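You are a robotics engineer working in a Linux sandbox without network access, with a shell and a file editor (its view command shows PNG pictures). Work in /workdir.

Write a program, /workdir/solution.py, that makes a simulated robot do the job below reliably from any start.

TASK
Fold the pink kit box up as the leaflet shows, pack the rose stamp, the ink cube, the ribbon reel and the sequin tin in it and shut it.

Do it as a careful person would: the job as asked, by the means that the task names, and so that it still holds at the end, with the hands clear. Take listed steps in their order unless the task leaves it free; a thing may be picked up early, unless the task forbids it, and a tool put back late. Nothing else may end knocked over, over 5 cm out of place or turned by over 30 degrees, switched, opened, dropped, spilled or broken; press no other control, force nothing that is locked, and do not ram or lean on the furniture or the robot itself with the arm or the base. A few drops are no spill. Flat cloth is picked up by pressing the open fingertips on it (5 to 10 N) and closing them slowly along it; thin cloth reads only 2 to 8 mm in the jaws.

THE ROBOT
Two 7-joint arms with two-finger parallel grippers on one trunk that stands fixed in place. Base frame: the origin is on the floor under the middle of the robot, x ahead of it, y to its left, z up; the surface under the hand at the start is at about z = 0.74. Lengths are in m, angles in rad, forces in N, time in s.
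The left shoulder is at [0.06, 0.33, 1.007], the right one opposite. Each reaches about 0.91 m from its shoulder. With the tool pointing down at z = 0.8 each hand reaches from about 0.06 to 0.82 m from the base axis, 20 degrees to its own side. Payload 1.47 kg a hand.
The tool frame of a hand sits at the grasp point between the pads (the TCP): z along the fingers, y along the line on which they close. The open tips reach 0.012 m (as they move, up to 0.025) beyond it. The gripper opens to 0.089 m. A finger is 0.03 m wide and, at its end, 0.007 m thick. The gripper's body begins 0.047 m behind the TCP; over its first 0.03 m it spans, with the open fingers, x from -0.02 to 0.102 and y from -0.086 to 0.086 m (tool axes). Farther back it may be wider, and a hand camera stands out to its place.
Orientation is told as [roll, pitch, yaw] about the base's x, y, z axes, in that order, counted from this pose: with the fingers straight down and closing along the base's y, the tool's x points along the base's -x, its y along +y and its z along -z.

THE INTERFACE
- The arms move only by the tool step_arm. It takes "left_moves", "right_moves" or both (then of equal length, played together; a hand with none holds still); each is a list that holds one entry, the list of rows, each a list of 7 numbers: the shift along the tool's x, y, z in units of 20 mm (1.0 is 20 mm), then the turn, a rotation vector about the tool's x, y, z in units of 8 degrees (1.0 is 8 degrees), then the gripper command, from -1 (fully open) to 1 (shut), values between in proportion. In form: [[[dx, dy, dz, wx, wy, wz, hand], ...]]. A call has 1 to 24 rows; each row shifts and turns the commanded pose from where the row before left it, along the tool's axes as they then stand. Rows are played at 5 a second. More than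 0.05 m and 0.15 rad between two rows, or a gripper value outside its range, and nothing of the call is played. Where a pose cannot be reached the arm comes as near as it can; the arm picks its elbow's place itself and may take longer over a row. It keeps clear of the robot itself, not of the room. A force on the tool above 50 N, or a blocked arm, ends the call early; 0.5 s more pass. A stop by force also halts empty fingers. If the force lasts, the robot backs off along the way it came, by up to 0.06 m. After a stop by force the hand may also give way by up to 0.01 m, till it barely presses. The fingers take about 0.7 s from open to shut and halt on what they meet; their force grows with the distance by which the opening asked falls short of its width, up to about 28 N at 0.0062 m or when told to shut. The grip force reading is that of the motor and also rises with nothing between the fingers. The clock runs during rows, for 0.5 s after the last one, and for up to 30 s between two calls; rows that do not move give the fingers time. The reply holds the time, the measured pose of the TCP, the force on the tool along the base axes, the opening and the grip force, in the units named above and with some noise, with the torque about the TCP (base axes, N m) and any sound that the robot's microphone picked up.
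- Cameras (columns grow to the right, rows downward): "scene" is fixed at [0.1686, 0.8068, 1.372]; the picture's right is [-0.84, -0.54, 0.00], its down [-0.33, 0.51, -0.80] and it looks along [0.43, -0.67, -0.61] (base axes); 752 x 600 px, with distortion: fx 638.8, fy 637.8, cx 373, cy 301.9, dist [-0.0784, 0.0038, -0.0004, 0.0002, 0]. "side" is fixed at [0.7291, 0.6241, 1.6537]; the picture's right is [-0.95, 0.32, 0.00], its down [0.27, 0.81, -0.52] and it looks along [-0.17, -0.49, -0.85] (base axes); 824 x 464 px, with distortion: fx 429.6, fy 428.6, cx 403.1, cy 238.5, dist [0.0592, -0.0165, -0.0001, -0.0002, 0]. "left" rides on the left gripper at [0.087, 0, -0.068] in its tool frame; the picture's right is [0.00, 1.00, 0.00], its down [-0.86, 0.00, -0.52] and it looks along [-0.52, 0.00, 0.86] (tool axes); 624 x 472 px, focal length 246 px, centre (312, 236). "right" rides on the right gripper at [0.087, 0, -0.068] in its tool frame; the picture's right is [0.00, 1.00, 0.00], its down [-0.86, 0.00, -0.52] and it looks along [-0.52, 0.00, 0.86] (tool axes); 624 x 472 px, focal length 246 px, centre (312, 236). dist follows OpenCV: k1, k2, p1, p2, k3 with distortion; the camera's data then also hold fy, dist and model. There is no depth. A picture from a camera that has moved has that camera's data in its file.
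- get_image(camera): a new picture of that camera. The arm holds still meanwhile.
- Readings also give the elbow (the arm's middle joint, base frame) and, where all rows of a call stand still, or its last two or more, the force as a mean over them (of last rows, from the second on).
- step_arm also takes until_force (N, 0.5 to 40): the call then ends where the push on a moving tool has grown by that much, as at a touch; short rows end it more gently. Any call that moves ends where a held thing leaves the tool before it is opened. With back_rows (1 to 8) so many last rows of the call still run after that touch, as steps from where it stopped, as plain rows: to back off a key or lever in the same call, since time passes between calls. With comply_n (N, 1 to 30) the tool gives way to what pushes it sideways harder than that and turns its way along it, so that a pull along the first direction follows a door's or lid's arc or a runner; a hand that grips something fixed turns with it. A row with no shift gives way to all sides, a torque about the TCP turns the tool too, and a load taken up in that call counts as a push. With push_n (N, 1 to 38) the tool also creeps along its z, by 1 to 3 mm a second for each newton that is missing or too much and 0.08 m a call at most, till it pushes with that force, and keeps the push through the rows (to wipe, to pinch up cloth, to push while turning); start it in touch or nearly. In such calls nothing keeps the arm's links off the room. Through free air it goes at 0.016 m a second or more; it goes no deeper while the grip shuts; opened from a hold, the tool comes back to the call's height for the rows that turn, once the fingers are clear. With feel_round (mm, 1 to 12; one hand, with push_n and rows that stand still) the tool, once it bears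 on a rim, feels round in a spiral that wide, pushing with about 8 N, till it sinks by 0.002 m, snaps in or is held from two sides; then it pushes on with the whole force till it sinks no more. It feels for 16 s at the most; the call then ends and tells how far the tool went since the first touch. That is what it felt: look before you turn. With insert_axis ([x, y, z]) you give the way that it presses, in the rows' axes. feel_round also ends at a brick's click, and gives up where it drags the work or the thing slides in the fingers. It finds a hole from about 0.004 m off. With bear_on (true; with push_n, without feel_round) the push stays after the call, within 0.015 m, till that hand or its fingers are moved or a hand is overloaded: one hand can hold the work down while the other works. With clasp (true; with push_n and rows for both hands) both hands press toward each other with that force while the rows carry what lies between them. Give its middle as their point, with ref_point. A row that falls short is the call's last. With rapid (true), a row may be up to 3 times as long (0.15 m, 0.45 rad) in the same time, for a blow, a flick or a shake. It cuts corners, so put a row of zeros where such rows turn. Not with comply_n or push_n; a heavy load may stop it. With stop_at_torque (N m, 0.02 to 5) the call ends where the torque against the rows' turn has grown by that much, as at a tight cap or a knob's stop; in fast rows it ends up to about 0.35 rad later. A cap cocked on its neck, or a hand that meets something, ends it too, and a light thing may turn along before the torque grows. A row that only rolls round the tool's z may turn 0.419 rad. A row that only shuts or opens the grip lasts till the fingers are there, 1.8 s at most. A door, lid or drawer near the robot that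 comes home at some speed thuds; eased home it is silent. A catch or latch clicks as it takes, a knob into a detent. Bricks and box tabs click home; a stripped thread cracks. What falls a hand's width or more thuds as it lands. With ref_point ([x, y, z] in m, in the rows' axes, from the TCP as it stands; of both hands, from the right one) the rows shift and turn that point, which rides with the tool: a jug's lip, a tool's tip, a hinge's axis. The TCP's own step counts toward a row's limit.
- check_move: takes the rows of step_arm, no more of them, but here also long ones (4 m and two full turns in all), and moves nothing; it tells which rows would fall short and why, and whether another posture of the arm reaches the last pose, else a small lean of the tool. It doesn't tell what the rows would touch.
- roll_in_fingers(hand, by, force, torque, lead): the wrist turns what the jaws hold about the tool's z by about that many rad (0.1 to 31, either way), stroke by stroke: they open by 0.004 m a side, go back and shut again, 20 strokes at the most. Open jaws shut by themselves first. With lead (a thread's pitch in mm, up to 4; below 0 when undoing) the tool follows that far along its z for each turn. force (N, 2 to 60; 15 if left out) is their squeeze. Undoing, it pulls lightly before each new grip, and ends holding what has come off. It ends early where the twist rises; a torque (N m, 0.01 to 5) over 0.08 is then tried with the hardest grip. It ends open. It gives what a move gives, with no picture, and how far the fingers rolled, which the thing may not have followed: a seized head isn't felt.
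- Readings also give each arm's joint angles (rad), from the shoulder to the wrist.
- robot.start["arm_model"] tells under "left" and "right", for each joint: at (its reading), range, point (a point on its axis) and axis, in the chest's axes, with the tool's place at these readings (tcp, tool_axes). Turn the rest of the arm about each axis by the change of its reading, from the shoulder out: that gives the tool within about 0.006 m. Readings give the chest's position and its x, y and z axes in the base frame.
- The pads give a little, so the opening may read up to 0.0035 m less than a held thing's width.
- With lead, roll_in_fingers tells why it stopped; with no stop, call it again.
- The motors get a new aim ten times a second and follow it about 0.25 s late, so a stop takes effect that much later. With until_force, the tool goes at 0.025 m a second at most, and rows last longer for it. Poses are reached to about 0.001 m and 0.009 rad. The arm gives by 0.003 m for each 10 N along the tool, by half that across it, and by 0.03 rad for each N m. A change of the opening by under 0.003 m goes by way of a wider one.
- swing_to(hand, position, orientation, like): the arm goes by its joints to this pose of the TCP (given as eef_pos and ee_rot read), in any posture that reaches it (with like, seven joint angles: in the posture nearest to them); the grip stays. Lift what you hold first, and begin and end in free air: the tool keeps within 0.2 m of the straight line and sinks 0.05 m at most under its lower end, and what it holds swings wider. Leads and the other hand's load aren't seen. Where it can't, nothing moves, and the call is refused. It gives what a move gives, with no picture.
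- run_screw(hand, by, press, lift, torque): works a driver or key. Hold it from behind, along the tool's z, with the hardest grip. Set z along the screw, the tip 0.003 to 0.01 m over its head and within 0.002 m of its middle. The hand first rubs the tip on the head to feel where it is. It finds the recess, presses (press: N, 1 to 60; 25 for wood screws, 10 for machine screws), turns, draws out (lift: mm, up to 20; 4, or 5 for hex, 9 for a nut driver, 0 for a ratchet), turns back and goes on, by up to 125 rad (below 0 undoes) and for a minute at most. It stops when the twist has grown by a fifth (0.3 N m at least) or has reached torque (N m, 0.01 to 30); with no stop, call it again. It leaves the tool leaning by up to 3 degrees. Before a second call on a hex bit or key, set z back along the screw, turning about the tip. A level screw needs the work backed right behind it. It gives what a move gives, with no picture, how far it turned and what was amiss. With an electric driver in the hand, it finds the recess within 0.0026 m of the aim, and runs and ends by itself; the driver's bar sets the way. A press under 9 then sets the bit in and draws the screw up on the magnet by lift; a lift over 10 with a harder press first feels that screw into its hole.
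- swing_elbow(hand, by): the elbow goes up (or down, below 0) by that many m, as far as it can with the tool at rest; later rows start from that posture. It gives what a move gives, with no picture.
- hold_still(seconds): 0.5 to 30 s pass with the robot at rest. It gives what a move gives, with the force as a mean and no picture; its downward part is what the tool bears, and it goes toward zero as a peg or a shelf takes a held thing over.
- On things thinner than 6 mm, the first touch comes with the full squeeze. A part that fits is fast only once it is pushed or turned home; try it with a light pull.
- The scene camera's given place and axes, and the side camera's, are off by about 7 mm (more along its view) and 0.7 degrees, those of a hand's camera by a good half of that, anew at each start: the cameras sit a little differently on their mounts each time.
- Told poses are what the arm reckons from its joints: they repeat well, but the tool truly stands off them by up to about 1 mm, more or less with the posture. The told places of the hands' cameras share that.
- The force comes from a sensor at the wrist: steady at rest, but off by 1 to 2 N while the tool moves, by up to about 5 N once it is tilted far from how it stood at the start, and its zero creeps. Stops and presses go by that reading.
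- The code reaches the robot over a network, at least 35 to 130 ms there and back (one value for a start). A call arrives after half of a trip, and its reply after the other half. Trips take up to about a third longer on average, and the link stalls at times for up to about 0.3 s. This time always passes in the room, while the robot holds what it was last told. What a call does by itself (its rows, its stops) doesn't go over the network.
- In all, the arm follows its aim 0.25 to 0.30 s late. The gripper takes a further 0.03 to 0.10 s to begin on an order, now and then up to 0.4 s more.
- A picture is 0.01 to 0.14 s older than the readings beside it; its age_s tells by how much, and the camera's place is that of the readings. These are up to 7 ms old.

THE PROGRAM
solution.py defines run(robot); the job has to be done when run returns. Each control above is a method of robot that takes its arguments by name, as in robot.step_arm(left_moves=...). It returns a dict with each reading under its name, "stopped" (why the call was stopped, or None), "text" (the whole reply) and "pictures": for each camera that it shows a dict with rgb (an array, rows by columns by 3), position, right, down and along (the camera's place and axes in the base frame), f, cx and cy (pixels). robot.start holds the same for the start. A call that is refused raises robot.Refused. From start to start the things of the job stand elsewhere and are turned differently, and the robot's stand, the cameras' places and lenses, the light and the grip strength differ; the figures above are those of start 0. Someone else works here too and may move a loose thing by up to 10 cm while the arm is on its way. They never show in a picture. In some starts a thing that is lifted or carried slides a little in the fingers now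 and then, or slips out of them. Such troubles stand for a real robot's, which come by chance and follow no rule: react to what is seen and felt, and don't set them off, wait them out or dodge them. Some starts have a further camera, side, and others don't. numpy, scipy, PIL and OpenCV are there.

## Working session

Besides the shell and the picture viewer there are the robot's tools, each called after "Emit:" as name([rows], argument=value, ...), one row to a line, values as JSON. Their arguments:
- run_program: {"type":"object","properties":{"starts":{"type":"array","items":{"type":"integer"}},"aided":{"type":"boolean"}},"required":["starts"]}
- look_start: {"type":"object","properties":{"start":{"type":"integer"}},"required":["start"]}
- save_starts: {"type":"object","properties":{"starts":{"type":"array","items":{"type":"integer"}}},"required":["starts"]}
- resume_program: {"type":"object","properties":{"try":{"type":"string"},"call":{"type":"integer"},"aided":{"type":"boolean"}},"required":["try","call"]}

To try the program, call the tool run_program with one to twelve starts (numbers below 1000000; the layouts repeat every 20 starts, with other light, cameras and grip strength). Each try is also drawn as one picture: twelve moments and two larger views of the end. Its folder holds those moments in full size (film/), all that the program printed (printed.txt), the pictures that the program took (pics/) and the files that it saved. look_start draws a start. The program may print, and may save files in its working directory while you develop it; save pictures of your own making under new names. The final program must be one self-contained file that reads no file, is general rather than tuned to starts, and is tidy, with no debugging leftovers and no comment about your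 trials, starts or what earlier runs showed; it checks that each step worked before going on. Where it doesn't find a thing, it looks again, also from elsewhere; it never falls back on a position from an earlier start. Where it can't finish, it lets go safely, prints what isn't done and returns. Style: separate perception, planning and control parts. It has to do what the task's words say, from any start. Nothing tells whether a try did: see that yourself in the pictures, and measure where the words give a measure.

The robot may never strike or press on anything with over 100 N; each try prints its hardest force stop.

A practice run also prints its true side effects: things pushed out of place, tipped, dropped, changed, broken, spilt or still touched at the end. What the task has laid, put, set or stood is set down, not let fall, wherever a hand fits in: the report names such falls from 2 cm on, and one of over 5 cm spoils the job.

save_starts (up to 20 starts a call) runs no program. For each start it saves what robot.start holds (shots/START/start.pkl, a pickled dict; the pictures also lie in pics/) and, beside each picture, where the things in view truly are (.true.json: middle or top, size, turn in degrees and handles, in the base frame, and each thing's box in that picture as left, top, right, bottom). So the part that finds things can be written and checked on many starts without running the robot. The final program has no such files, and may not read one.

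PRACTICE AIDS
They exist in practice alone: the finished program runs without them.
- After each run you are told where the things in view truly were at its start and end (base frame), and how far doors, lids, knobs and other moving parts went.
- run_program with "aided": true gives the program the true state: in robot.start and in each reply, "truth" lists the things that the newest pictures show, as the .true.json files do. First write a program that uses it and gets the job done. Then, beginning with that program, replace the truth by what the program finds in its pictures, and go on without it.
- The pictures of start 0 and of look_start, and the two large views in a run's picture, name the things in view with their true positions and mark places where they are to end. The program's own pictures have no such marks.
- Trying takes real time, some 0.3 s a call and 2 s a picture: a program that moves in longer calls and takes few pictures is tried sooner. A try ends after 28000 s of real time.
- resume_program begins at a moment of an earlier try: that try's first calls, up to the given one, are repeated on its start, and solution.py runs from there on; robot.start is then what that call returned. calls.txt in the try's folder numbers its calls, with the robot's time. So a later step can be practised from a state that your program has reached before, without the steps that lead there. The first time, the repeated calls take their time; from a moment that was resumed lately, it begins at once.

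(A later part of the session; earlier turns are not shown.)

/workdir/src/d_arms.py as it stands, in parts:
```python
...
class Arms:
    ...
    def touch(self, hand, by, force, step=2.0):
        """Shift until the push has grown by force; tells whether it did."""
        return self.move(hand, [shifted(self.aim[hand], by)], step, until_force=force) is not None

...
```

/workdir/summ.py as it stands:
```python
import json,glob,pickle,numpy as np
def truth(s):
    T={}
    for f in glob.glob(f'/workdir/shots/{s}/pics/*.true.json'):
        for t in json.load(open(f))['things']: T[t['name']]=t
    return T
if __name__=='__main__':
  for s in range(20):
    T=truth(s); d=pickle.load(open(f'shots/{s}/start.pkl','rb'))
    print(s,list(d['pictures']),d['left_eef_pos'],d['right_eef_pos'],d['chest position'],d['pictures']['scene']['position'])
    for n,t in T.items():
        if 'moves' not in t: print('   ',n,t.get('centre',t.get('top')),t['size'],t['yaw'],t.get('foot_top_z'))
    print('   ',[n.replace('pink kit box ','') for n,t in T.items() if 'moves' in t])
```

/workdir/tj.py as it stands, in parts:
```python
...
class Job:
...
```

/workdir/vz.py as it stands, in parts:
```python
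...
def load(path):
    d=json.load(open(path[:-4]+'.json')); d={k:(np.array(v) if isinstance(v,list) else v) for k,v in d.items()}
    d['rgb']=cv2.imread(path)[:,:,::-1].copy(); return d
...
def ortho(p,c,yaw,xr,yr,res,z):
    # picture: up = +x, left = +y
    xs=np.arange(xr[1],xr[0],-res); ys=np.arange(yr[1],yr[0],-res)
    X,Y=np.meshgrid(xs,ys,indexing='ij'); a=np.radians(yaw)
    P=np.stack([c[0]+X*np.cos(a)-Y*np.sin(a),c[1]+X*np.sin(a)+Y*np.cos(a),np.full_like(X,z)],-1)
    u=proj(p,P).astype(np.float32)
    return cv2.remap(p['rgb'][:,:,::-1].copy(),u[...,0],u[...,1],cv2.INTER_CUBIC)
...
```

Emit:
resume_program(try="041_start7", call=227, aided=true)

```text
start 7: the program ran to its end; ended at 533 s after 38 calls; force stops 0; side effects: none; picture: runs/042_start7/film.png
truly, at the start (base frame, m): pink kit box middle [0.613, -0.076, 0.741], turned -2.0 degrees; rose stamp middle [0.725, -0.317, 0.751], turned -8.0 degrees; pink kit box inside top [0.613, -0.074, 0.743], turned -2.0 degrees; ink cube middle [0.508, 0.27, 0.75], turned -64.0 degrees; ribbon reel middle [0.803, -0.329, 0.75], turned -83.0 degrees; sequin tin middle [0.756, 0.303, 0.751], turned 128.0 degrees; pink kit box left front ear middle [0.499, -0.186, 0.741], turned to -0.0 degrees (shut 90.0, open 0.0); pink kit box left side middle [0.503, -0.071, 0.741], turned to 0.0 degrees (shut 90.0, open 0.0); pink kit box left lid wing middle [0.523, 0.156, 0.741], turned to 0.0 degrees (shut 90.0, open 0.0); pink kit box left back ear middle [0.508, 0.043, 0.741], turned to 0.0 degrees (shut 90.0, open 0.0); pink kit box front wall middle [0.608, -0.191, 0.741], turned to -0.0 degrees (shut 90.0, open 0.0); pink kit box wall top middle [0.607, -0.22, 0.741], turned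 to -0.0 degrees (shut 90.0, open 0.0); pink kit box inner wall middle [0.606, -0.248, 0.741], turned to -0.0 degrees (shut 90.0, open 0.0); pink kit box lid middle [0.622, 0.148, 0.741], turned to 0.0 degrees (shut 90.0, open 0.0); pink kit box back wall middle [0.618, 0.039, 0.741], turned to -0.0 degrees (shut 90.0, open 0.0); pink kit box lid flap middle [0.627, 0.253, 0.741], turned to 0.0 degrees (shut 90.0, open 0.0)
truly, at the end (base frame, m): pink kit box middle [0.535, -0.09, 0.741], turned 1.0 degrees; ink cube middle [0.5, -0.051, 0.753], turned -90.0 degrees; ribbon reel middle [0.803, -0.329, 0.75], turned -83.0 degrees; sequin tin middle [0.756, 0.303, 0.751], turned 128.0 degrees; pink kit box wall top middle [0.536, -0.176, 0.793], turned to 87.4 degrees (shut 90.0, open 0.0); pink kit box lid middle [0.535, -0.085, 0.793], turned to 90.9 degrees (shut 90.0, open 0.0); pink kit box back wall middle [0.535, -0.001, 0.767], turned to 89.0 degrees (shut 90.0, open 0.0); pink kit box lid flap middle [0.536, -0.169, 0.772], turned to 89.1 degrees (shut 90.0, open 0.0); pink kit box inner wall middle [0.536, -0.173, 0.768], turned to 91.8 degrees (shut 90.0, open 0.0); pink kit box front wall middle [0.536, -0.18, 0.767], turned to 89.4 degrees (shut 90.0, open 0.0); pink kit box right back ear middle [0.59, -0.004, 0.767], turned to 89.5 degrees (shut 90.0, open 0.0); pink kit box left back ear middle [0.479, -0.005, 0.767], turned to 89.5 degrees (shut 90.0, open 0.0); pink kit box right lid wing middle [0.614, -0.087, 0.773], turned to 93.7 degrees (shut 90.0, open 0.0); pink kit box left lid wing middle [0.457, -0.089, 0.773], turned to 92.5 degrees (shut 90.0, open 0.0); pink kit box right side middle [0.62, -0.089, 0.767], turned to 89.2 degrees (shut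 90.0, open 0.0); pink kit box left side middle [0.451, -0.091, 0.767], turned to 89.2 degrees (shut 90.0, open 0.0)
truly, parts that move: pink kit box left front ear turns from 90 (shut) to 0 (open) degrees: -0 at the start, -0 to -0 on the way, -0 at the end; pink kit box left side turns from 90 (shut) to 0 (open) degrees: 0 at the start, 0 to 89.2 on the way, 89.2 at the end; pink kit box left lid wing turns from 90 (shut) to 0 (open) degrees: 0 at the start, 0 to 92.6 on the way, 92.5 at the end; pink kit box left back ear turns from 90 (shut) to 0 (open) degrees: 0 at the start, 0 to 90 on the way, 89.5 at the end; pink kit box front wall turns from 90 (shut) to 0 (open) degrees: -0 at the start, -0 to 89.5 on the way, 89.4 at the end; pink kit box wall top turns from 90 (shut) to 0 (open) degrees: -0 at the start, -0 to 87.6 on the way, 87.4 at the end; pink kit box inner wall turns from 90 (shut) to 0 (open) degrees: -0 at the start, -0 to 91.8 on the way, 91.8 at the end; pink kit box lid turns from 90 (shut) to 0 (open) degrees: 0 at the start, -0.3 to 90.9 on the way, 90.9 at the end
at t454 c4 tip 0.2,279.2,80.3 g0.0 F -0.5,-0.1,0.2 box 537,-83,0 IW=92 WT=88 FW=89 BW=37 FL=40 LW=93 RW=94 LS=89 RS=89
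(40, 0, 155, 65) t455 c5 tip 0.2,249.3,129.0 g0.0 F -0.6,0.5,0.2 box 537,-83,0 BW=42
(55, 8, 150, 58) t457 c6 tip 0.6,189.5,172.4 g0.0 F -0.3,0.0,0.4 box 537,-83,0 BW=60 LID=3
(75, 12, 140, 50) t459 c7 tip 0.2,113.0,187.2 g0.0 F 0.1,0.4,0.3 box 537,-85,0 BW=79 LID=6
(88, 18, 125, 45, 40) t460 c8 tip 0.8,74.3,156.1 g39.5 F -0.2,1.0,1.3 box 537,-85,0 BW=90 LID=14
(89, 35, 100, 38, 89) t462 c9 tip 1.1,73.9,106.7 g88.8 F -0.1,0.9,1.7 box 537,-85,0 LID=32 LBE=90 RBE=90
(89, 48, 86, 34, 89) t463 c10 tip 1.0,67.7,84.7 g88.8 F -0.4,0.5,1.8 box 537,-85,0 LID=46
(89, 60, 86, 31, 89) t464 c11 tip 0.4,58.5,72.0 g88.5 F -0.9,0.7,1.2 box 537,-85,0 LID=58
(88, 70, 86, 29.5, 89) t464 c12 tip 0.6,54.0,61.8 g88.8 F -1.2,0.1,1.4 box 536,-85,0 LID=67
(88, 70, 91, 29.5, 89) t465 c13 tip 1.4,49.6,63.7 g88.5 F -0.5,1.0,1.1 box 536,-86,0 
ready t467 c15 tip 1.9,-137.8,82.7 g0.0 F -0.1,-0.3,0.1 box 536,-86,0 
psi20 t468 c16 tip 0.2,-119.8,79.8 g0.0 F -0.1,-0.1,-0.1 box 536,-86,0 
psi35 t469 c17 tip 0.3,-115.2,71.7 g0.0 F 0.5,-1.2,0.0 box 536,-86,0 FL=49
psi50 t470 c18 tip 0.2,-107.1,65.5 g0.0 F 0.9,-2.6,-0.2 box 536,-86,0 FL=64
psi65 t472 c19 tip 0.0,-98.3,60.1 g0.0 F 0.5,-3.4,0.1 box 537,-86,0 BW=89 FL=78
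psi78 t472 c20 tip -0.4,-88.6,58.5 g0.0 F 0.3,-3.5,0.0 box 537,-86,0 FL=94
psi90 t474 c21 tip -0.6,-79.7,59.7 g0.0 F -0.4,-2.8,0.0 box 537,-86,0 LID=66 FL=108
phi15 t475 c22 tip 3.0,48.8,60.3 g89.0 F 0.0,3.2,6.4 box 537,-87,0 BW=90 LID=71 FL=117
 t475 c22 tip 0.2,-81.5,59.7 g0.0 F 0.2,-2.2,-1.6 box 537,-87,0 
phi10 t476 c23 tip 2.7,47.7,55.2 g89.0 F -0.3,2.9,4.9 box 537,-87,0 LID=78 FL=101
 t476 c23 tip 0.0,-92.8,60.7 g0.0 F 0.0,-2.5,0.0 box 537,-87,0 
Foff t478 c24 tip 1.5,47.3,53.1 g88.8 F 0.2,1.1,2.2 box 536,-89,0 LID=80 FL=96
phi5 t479 c25 tip 1.1,47.6,49.6 g88.8 F -0.5,1.2,1.9 box 536,-90,0 LID=86 FL=93
phi1 t480 c26 tip 1.2,47.3,46.2 g88.5 F 0.0,0.7,1.2 box 536,-90,0 LID=90 FL=90
press t486 c31 tip -0.5,-81.3,54.2 g0.0 F -1.1,0.3,10.1 box 536,-90,0 
square t487 c32 tip 1.7,43.8,44.6 g88.8 F 1.1,2.0,1.1 box 536,-90,0 
free t502 c37 tip 2.6,58.5,148.6 g88.5 F -0.1,0.0,0.3 box 535,-90,1 BW=89
wait t533 c38 tip 2.6,58.6,148.7 g88.5 F 0.0,0.2,0.5 box 535,-90,1
```

```bash
cd /workdir
cat vz.py; python3 -c "
import cv2,numpy as np
ims=[cv2.resize(cv2.imread(f'shots/{s}/pics/000_scene.png'),(376,280),interpolation=cv2.INTER_AREA) for s in range(20)]
for s,i in enumerate(ims): cv2.putText(i,str(s),(4,18),0,.6,(0,0,255),2)
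cv2.imwrite('v/a.png',np.vstack([np.hstack(ims[i:i+5]) for i in range(0,20,5)]))
"; ls shots/3/pics
```

```text
import numpy as np,cv2,json,pickle
def load(path):
    d=json.load(open(path[:-4]+'.json')); d={k:(np.array(v) if isinstance(v,list) else v) for k,v in d.items()}
    d['rgb']=cv2.imread(path)[:,:,::-1].copy(); return d
def proj(p,X):
    X=np.asarray(X,float)-p['position']; z=X@p['along']; x=X@p['right']/z; y=X@p['down']/z
    if 'dist' in p:
        k1,k2,p1,p2,k3=p['dist']; r=x*x+y*y; s=1+k1*r+k2*r*r+k3*r**3
        x,y=x*s+2*p1*x*y+p2*(r+2*x*x),y*s+p1*(r+2*y*y)+2*p2*x*y
    u=np.stack([p['f']*x+p['cx'],p.get('fy',p['f'])*y+p['cy']],-1); u[z<=0]=-1e4
    return u
def ortho(p,c,yaw,xr,yr,res,z):
    # picture: up = +x, left = +y
    xs=np.arange(xr[1],xr[0],-res); ys=np.arange(yr[1],yr[0],-res)
    X,Y=np.meshgrid(xs,ys,indexing='ij'); a=np.radians(yaw)
    P=np.stack([c[0]+X*np.cos(a)-Y*np.sin(a),c[1]+X*np.sin(a)+Y*np.cos(a),np.full_like(X,z)],-1)
    u=proj(p,P).astype(np.float32)
    return cv2.remap(p['rgb'][:,:,::-1].copy(),u[...,0],u[...,1],cv2.INTER_CUBIC)
def tile(ims,n,out,w=None):
    ims=[cv2.imread(i) if isinstance(i,str) else i for i in ims]
    if w: ims=[cv2.resize(i,(w,int(i.shape[0]*w/i.shape[1])),interpolation=cv2.INTER_AREA) for i in ims]
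    H=max(i.shape[0] for i in ims);W=max(i.shape[1] for i in ims)
    C=np.zeros((H*((len(ims)+n-1)//n),W*n,3),np.uint8)
    for k,i in enumerate(ims): C[k//n*H:k//n*H+i.shape[0],k%n*W:k%n*W+i.shape[1]]=i
    cv2.imwrite(out,C)
000_left.json
000_left.png
000_left.true.json
000_right.json
000_right.png
000_right.true.json
000_scene.json
000_scene.png
000_scene.true.json
000_side.json
000_side.png
000_side.true.json
```

View /workdir/v/a.png

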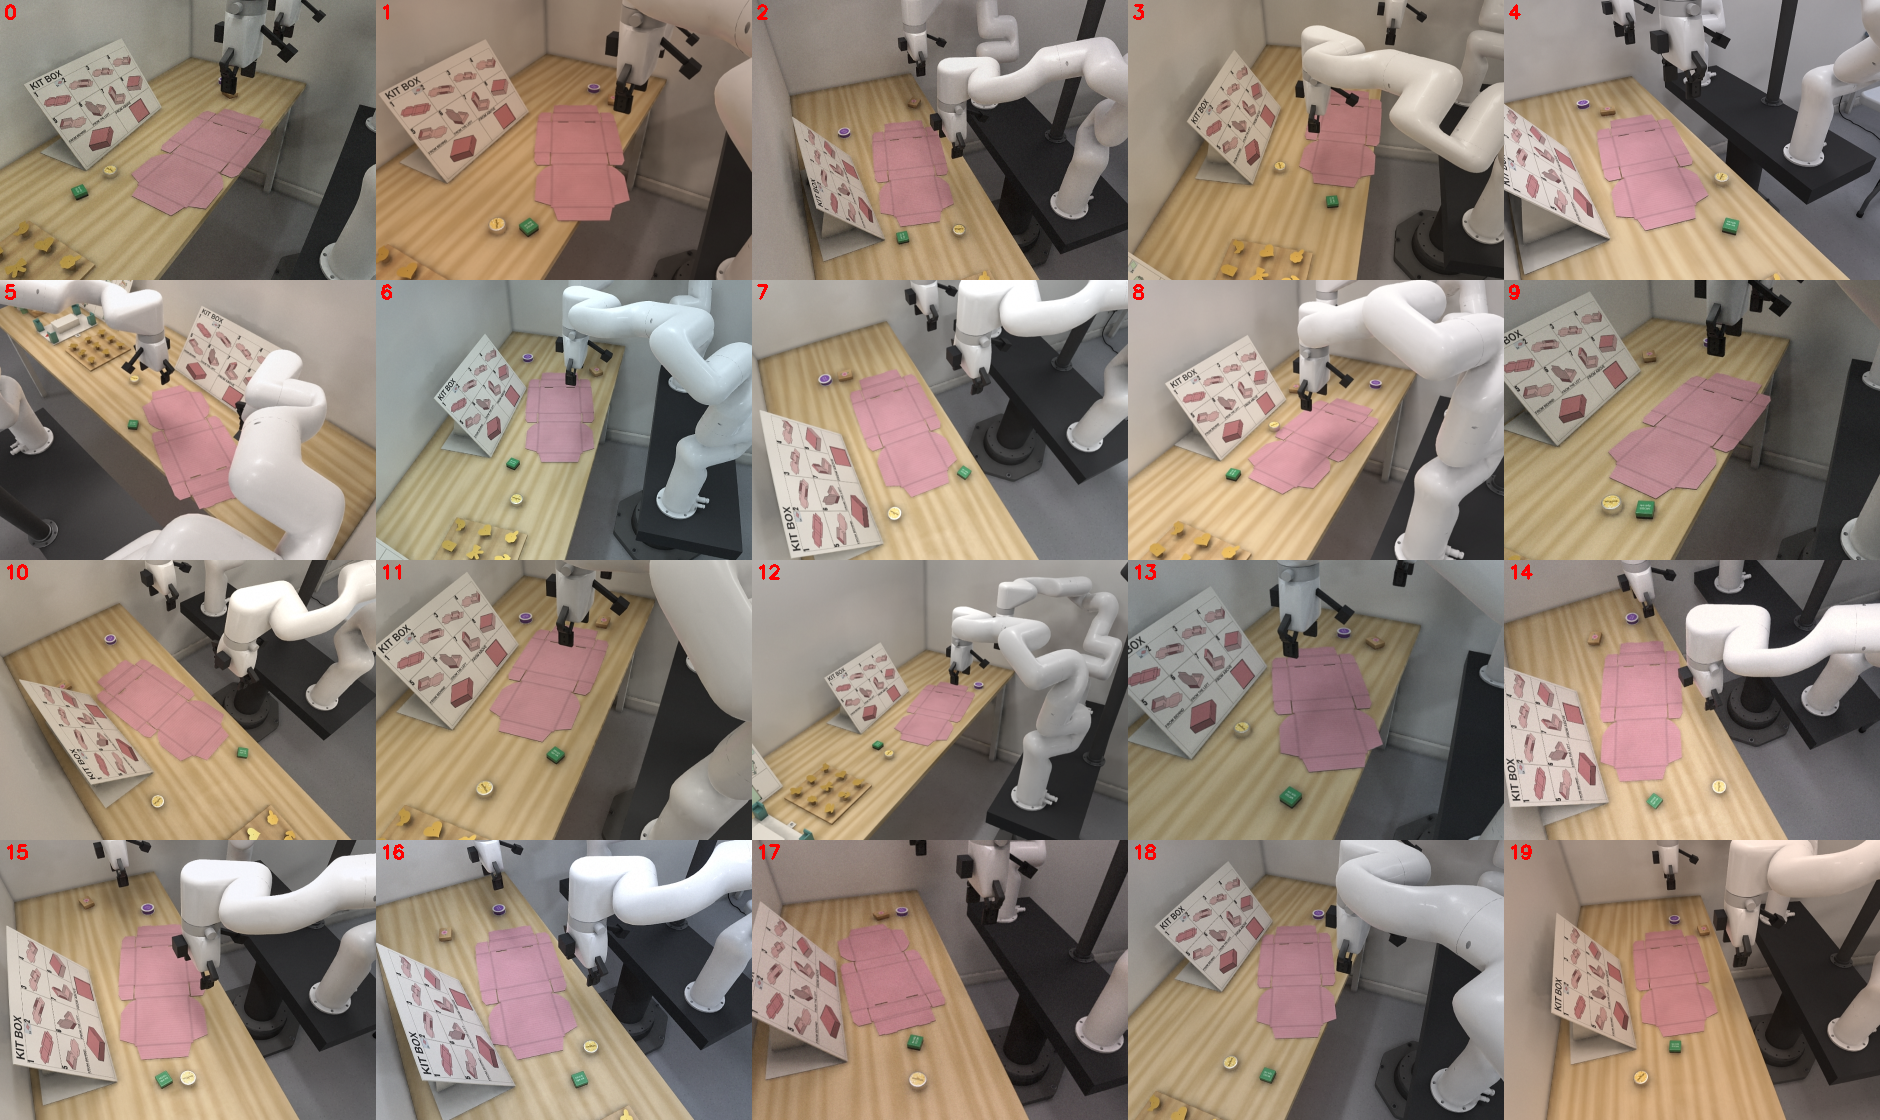

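```bash
cd /workdir && python3 -c "
import cv2,numpy as np
ims=[cv2.resize(cv2.imread(f'shots/{s}/pics/000_{c}.png'),(400,300),interpolation=cv2.INTER_AREA) for s in (0,4,6,9,13,17) for c in ('left','right')]
cv2.imwrite('v/a.png',np.vstack([np.hstack(ims[i:i+4]) for i in range(0,12,4)]))
from summ import truth
import pickle
for s in range(20):
    T=truth(s); st=pickle.load(open(f'shots/{s}/start.pkl','rb'))
    print(s,' '.join(f\"{k.split()[-1]} {T[k]['centre'][0]*1000:.0f},{T[k]['centre'][1]*1000:.0f},{T[k]['yaw']:.0f}\" for k in ('pink kit box','rose stamp','ink cube','ribbon reel','sequin tin') if k in T), 'z',T['pink kit box']['foot_top_z'][0],[ (c,round(p['f'])) for c,p in st['pictures'].items() if c in('left','side')], st['pictures']['left']['rgb'].shape[:2])
print(st.keys()); print({k:v for k,v in st['pictures']['left'].items() if k!='rgb'})
"
```

```text
0 box 524,54,-1 stamp 633,-256,-27 cube 712,473,-23 reel 706,-349,157 tin 699,368,-4 z 0.74 [('left', 246), ('side', 430)] (472, 624)
1 box 602,20,28 stamp 580,-246,-69 cube 538,414,71 reel 684,-296,-28 tin 605,447,-49 z 0.74 [('left', 246), ('side', 627)] (472, 624)
2 box 489,-114,-11 stamp 367,-418,-129 cube 622,267,-94 reel 700,-311,133 tin 450,303,160 z 0.74 [('left', 246), ('side', 627)] (472, 624)
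3 box 520,-98,2 stamp 610,-370,-9 cube 500,326,-72 reel 579,-473,-74 tin 689,215,-61 z 0.74 [('left', 246), ('side', 603)] (472, 624)
4 box 485,34,-11 stamp 511,-240,-14 cube 436,460,132 reel 581,-342,-125 tin 359,307,-141 z 0.74 [('left', 246), ('side', 627)] (472, 624)
5 box 435,-121,-25 stamp 609,-454,131 cube 354,136,129 reel 752,-273,-61 tin 516,325,-57 z 0.74 [('left', 246), ('side', 551)] (472, 624)
6 box 549,-84,15 stamp 443,-316,130 cube 606,311,-13 reel 774,-345,152 tin 542,454,177 z 0.74 [('left', 246), ('side', 627)] (472, 624)
7 box 613,-76,-2 stamp 725,-317,-8 cube 508,270,-64 reel 803,-329,-83 tin 756,303,128 z 0.74 [('left', 246), ('side', 627)] (472, 624)
8 box 475,-56,-7 stamp 708,-248,102 cube 623,300,-83 reel 424,-424,-178 tin 642,32,64 z 0.74 [('left', 246), ('side', 627)] (472, 624)
9 box 509,27,-7 stamp 813,-184,125 cube 491,424,20 reel 661,-372,-18 tin 560,439,-154 z 0.74 [('left', 246), ('side', 627)] (472, 624)
10 box 601,-88,13 stamp 845,-311,9 cube 471,322,133 reel 562,-433,44 tin 797,290,-170 z 0.74 [('left', 246), ('side', 610)] (472, 624)
11 box 512,-180,4 stamp 444,-434,93 cube 375,199,161 reel 722,-356,-134 tin 491,354,-32 z 0.74 [('left', 246), ('side', 627)] (472, 624)
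12 box 639,-79,10 stamp 728,-427,-86 cube 692,365,88 reel 549,-310,59 tin 617,391,91 z 0.74 [('left', 246), ('side', 452)] (472, 624)
13 box 570,-95,29 stamp 471,-373,142 cube 459,326,-14 reel 593,-399,-54 tin 659,185,-22 z 0.74 [('left', 246), ('side', 627)] (472, 624)
14 box 579,24,-20 stamp 666,-245,63 cube 687,430,-151 reel 505,-288,51 tin 504,466,-116 z 0.74 [('left', 246), ('side', 627)] (472, 624)
15 box 497,7,-17 stamp 668,-410,106 cube 620,405,-169 reel 455,-281,141 tin 562,425,178 z 0.74 [('left', 246), ('side', 627)] (472, 624)
16 box 523,-61,-13 stamp 699,-320,-107 cube 546,396,174 reel 475,-370,-87 tin 473,327,-17 z 0.74 [('left', 246), ('side', 627)] (472, 624)
17 box 567,-15,-174 stamp 541,-428,18 cube 540,239,62 reel 455,-435,-65 tin 557,350,-29 z 0.74 [('left', 246), ('side', 627)] (472, 624)
18 box 650,-5,23 stamp 516,-282,89 cube 536,461,1 reel 665,-284,167 tin 647,465,98 z 0.74 [('left', 246), ('side', 612)] (472, 624)
19 box 566,-111,1 stamp 400,-274,93 cube 594,285,-11 reel 510,-376,25 tin 699,372,43 z 0.74 [('left', 246), ('side', 586)] (472, 624)
dict_keys(['stopped', 'text', 't', 'left_eef_pos', 'left_ee_rot', 'left_wrist_force', 'left_moment', 'left_finger_gap', 'left_grip_force', 'left_joint angles', 'left_elbow', 'right_eef_pos', 'right_ee_rot', 'right_wrist_force', 'right_moment', 'right_finger_gap', 'right_grip_force', 'right_joint angles', 'right_elbow', 'chest position', 'chest axes', 'pictures', 'arm_model'])
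{'position': array([0.3388, 0.1839, 1.1083]), 'right': array([-1.4e-03,  1.0e+00,  2.0e-04]), 'down': array([0.8567, 0.0011, 0.5159]), 'along': array([ 0.5159,  0.0009, -0.8567]), 'f': 245.7, 'cx': 312.0, 'cy': 236.0, 'age_s': 0.031}
```

View /workdir/v/a.png

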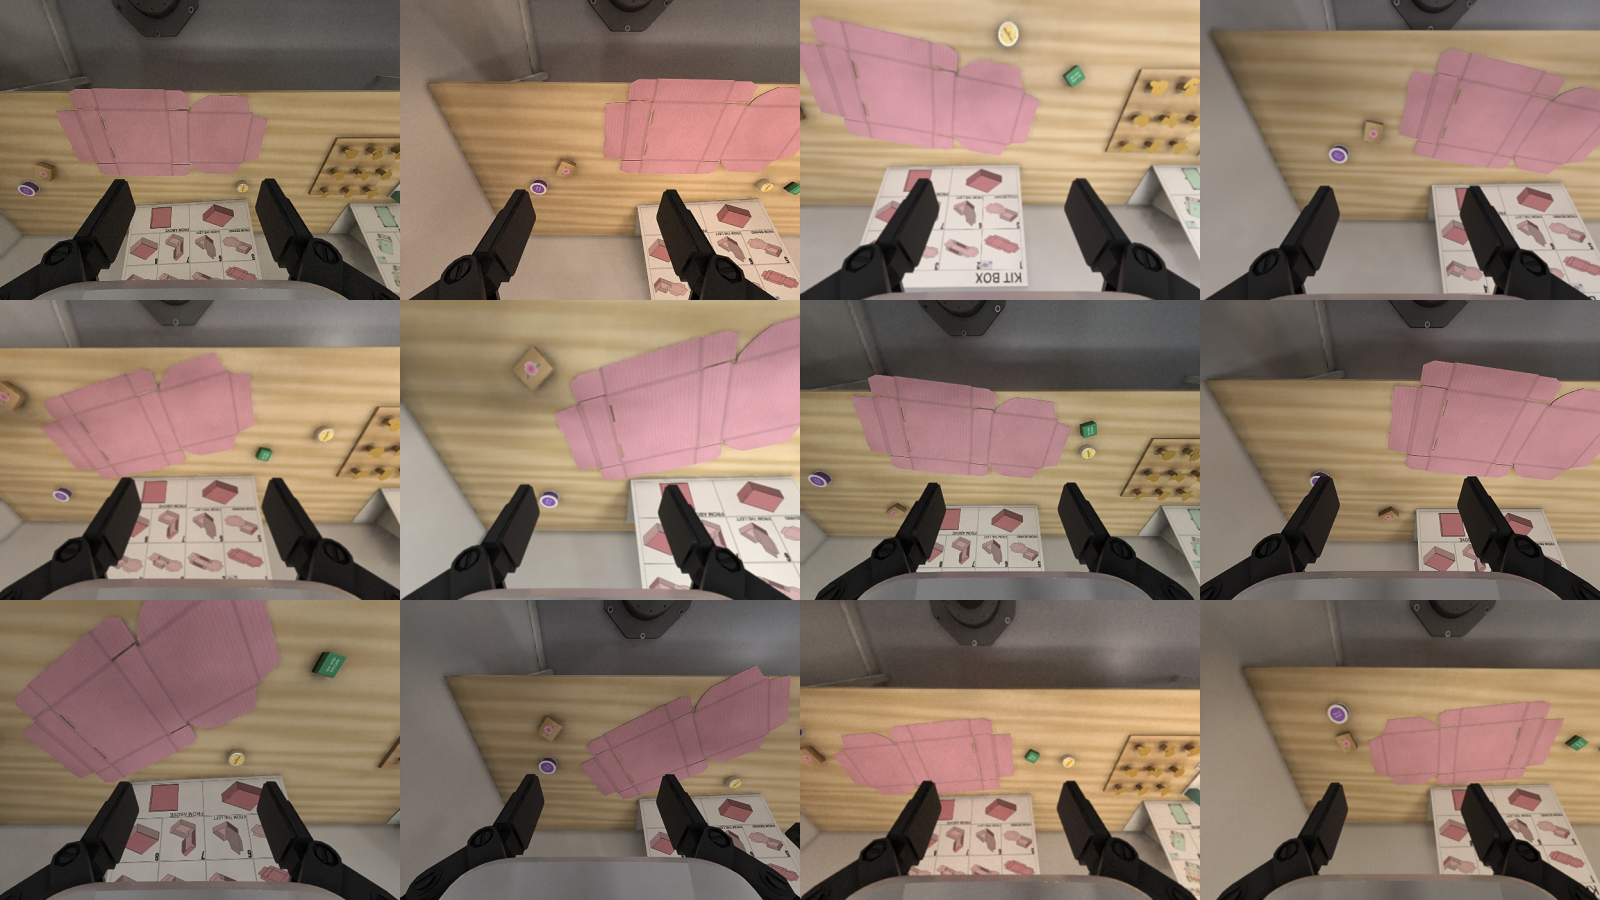

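```bash
cd /workdir && python3 -c "
import cv2,numpy as np
from vz import *
from summ import truth
rows=[]
for k,c in (('rose stamp','right'),('ink cube','left'),('ribbon reel','right'),('sequin tin','left')):
  for rng in (range(10),range(10,20)):
    r=[]
    for s in rng:
        t=truth(s)[k]; p=load(f'shots/{s}/pics/000_{c}.png')
        r.append(ortho(p,t['centre'],t['yaw'],(-.05,.05),(-.05,.05),.1/160,t['foot_top_z'][1])[:160,:160])
    rows.append(np.hstack(r))
cv2.imwrite('v/a.png',np.vstack(rows))
"
```

```text
(no output)
```

View /workdir/v/a.png

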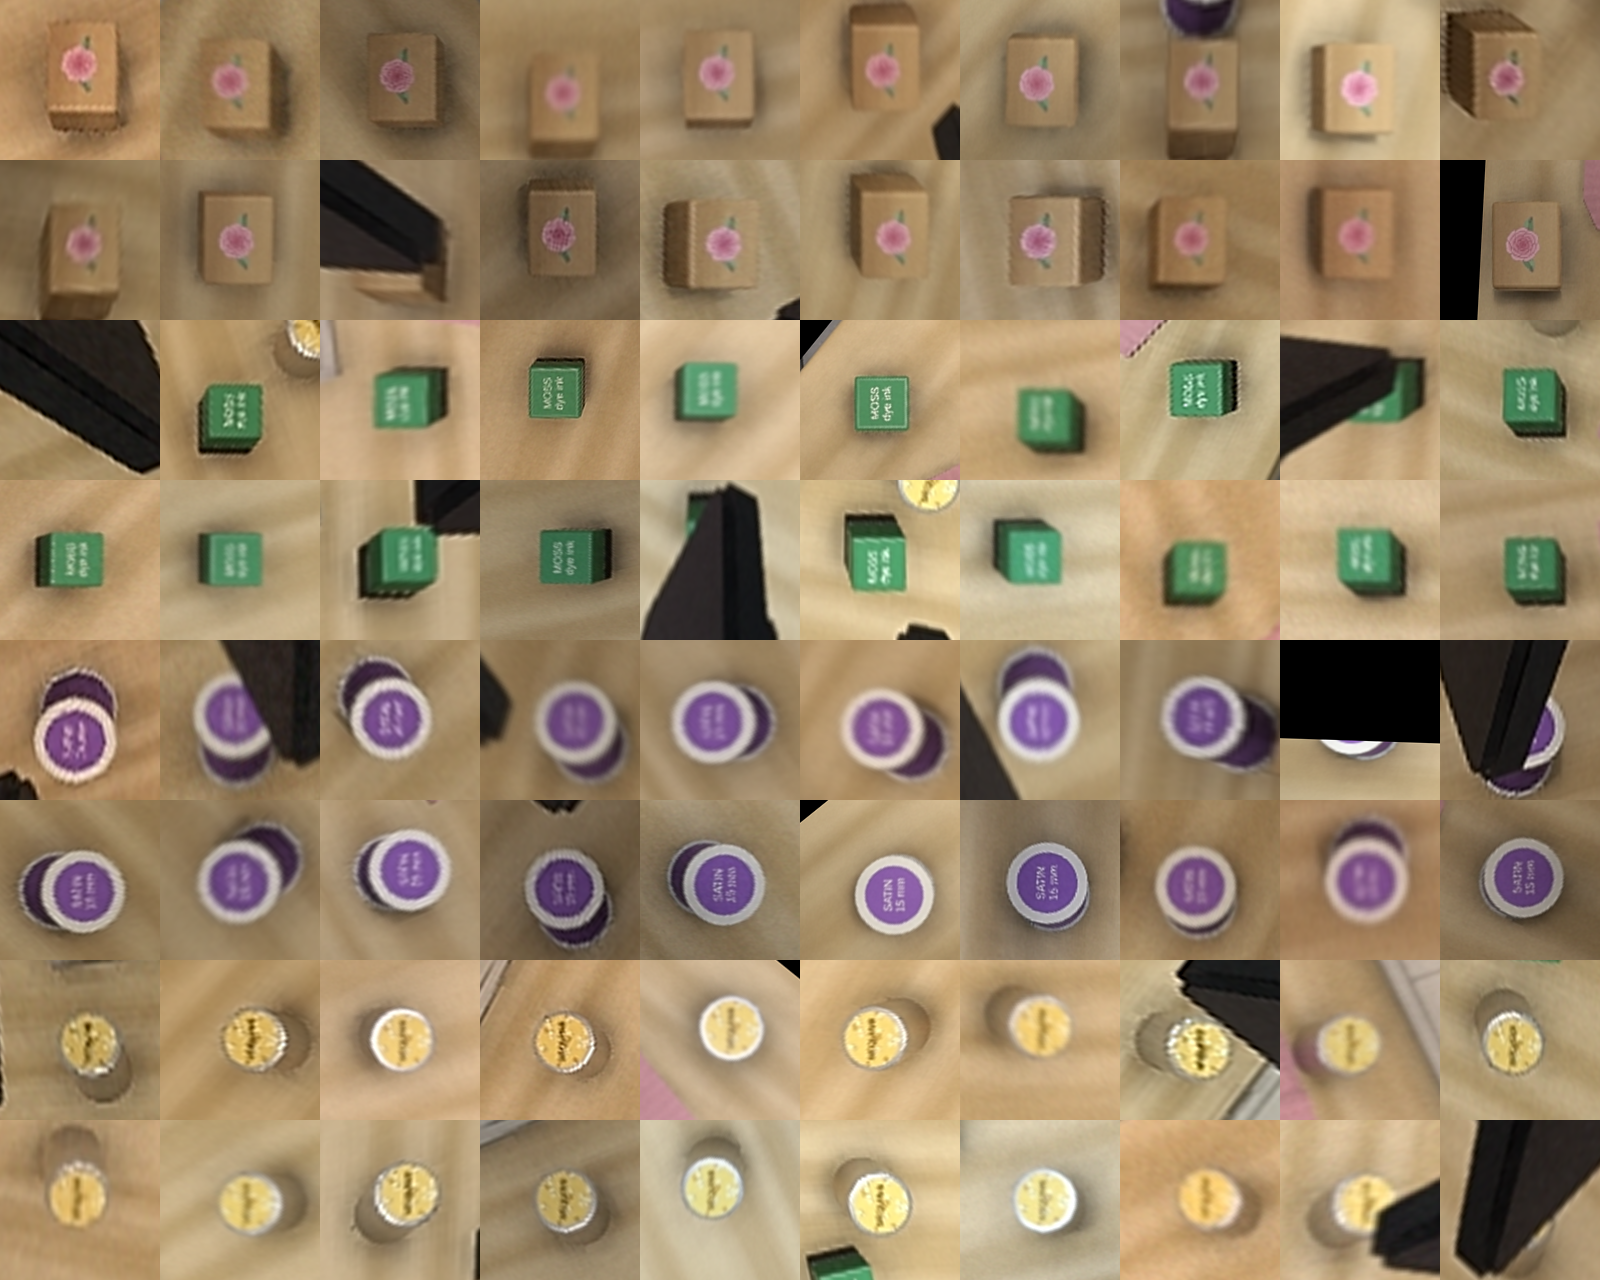

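```bash
cd /workdir
python3 -c "
import cv2,numpy as np
from vz import *
from summ import truth
np.set_printoptions(precision=2,suppress=True,linewidth=200)
A=[]
for s in range(20):
  T=truth(s); b=T['pink kit box']
  for c in ('left','right','scene'):
    p=load(f'shots/{s}/pics/000_{c}.png')
    def col(o):
        o=o.reshape(-1,3)[:,::-1].astype(float); o=o[o.sum(1)>90]; return o
    card=np.median(col(ortho(p,b['centre'],b['yaw'],(-.08,.08),(-.1,.25),.004,.743)),0)
    t=col(ortho(p,(0,0),0,(.47,.68),(-.45,.45),.004,.74)); q=np.log(t[:,1]/(t[:,2]+1)); q0=np.log(card[1]/card[2]); wood=np.median(t[q>q0+.25],0)
    fl=col(ortho(p,(0,0),0,(.15,.27),(-.45,.45),.004,.74)); fl=np.median(fl,0) if len(fl)>20 else np.ones(3)*np.nan
    ch=lambda v:np.log([v[0]/v[1],v[2]/v[1]])
    A.append(np.r_[card,ch(card),ch(wood)-ch(card),ch(fl)-ch(card),wood[1]/card[1]])
A=np.array(A); print(A[:12]); 
for f in (np.nanmin,np.nanmedian,np.nanmax,np.nanstd): print(f(A,0))
"
```

```text
[[167.   117.   116.     0.36  -0.01  -0.19  -0.35  -0.32  -0.04   1.09]
 [221.   146.   141.     0.41  -0.03  -0.17  -0.33  -0.3   -0.04   1.02]
 [174.   128.   130.     0.31   0.02  -0.18  -0.34  -0.3   -0.08   1.04]
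 [183.   125.   120.     0.38  -0.04  -0.18  -0.34  -0.31  -0.04   1.06]
 [194.   136.   135.     0.36  -0.01  -0.18  -0.33    nan    nan   1.01]
 [183.   119.   115.     0.43  -0.03  -0.19  -0.35  -0.29  -0.09   1.06]
 [206.   145.   151.     0.35   0.04  -0.17  -0.33  -0.3   -0.05   1.14]
 [195.   139.   141.     0.34   0.01  -0.18  -0.32  -0.28  -0.05   1.11]
 [183.   129.   132.     0.35   0.02  -0.18  -0.33  -0.29  -0.05   1.12]
 [182.   122.   119.     0.4   -0.02  -0.19  -0.33    nan    nan   1.21]
 [188.   133.   132.     0.35  -0.01  -0.18  -0.33  -0.3   -0.03   1.12]
 [172.   118.   115.     0.38  -0.03  -0.19  -0.34  -0.29  -0.1    1.25]]
[137.    96.   101.     0.23  -0.04  -0.21  -0.37  -0.35  -0.1    0.88]
[194.5  138.   141.     0.33   0.04  -0.17  -0.33  -0.29  -0.05   1.12]
[249.   189.   202.     0.43   0.11  -0.16  -0.3   -0.23  -0.02   1.34]
[19.36 16.03 19.29  0.04  0.04  0.01  0.01  0.02  0.02  0.09]
```

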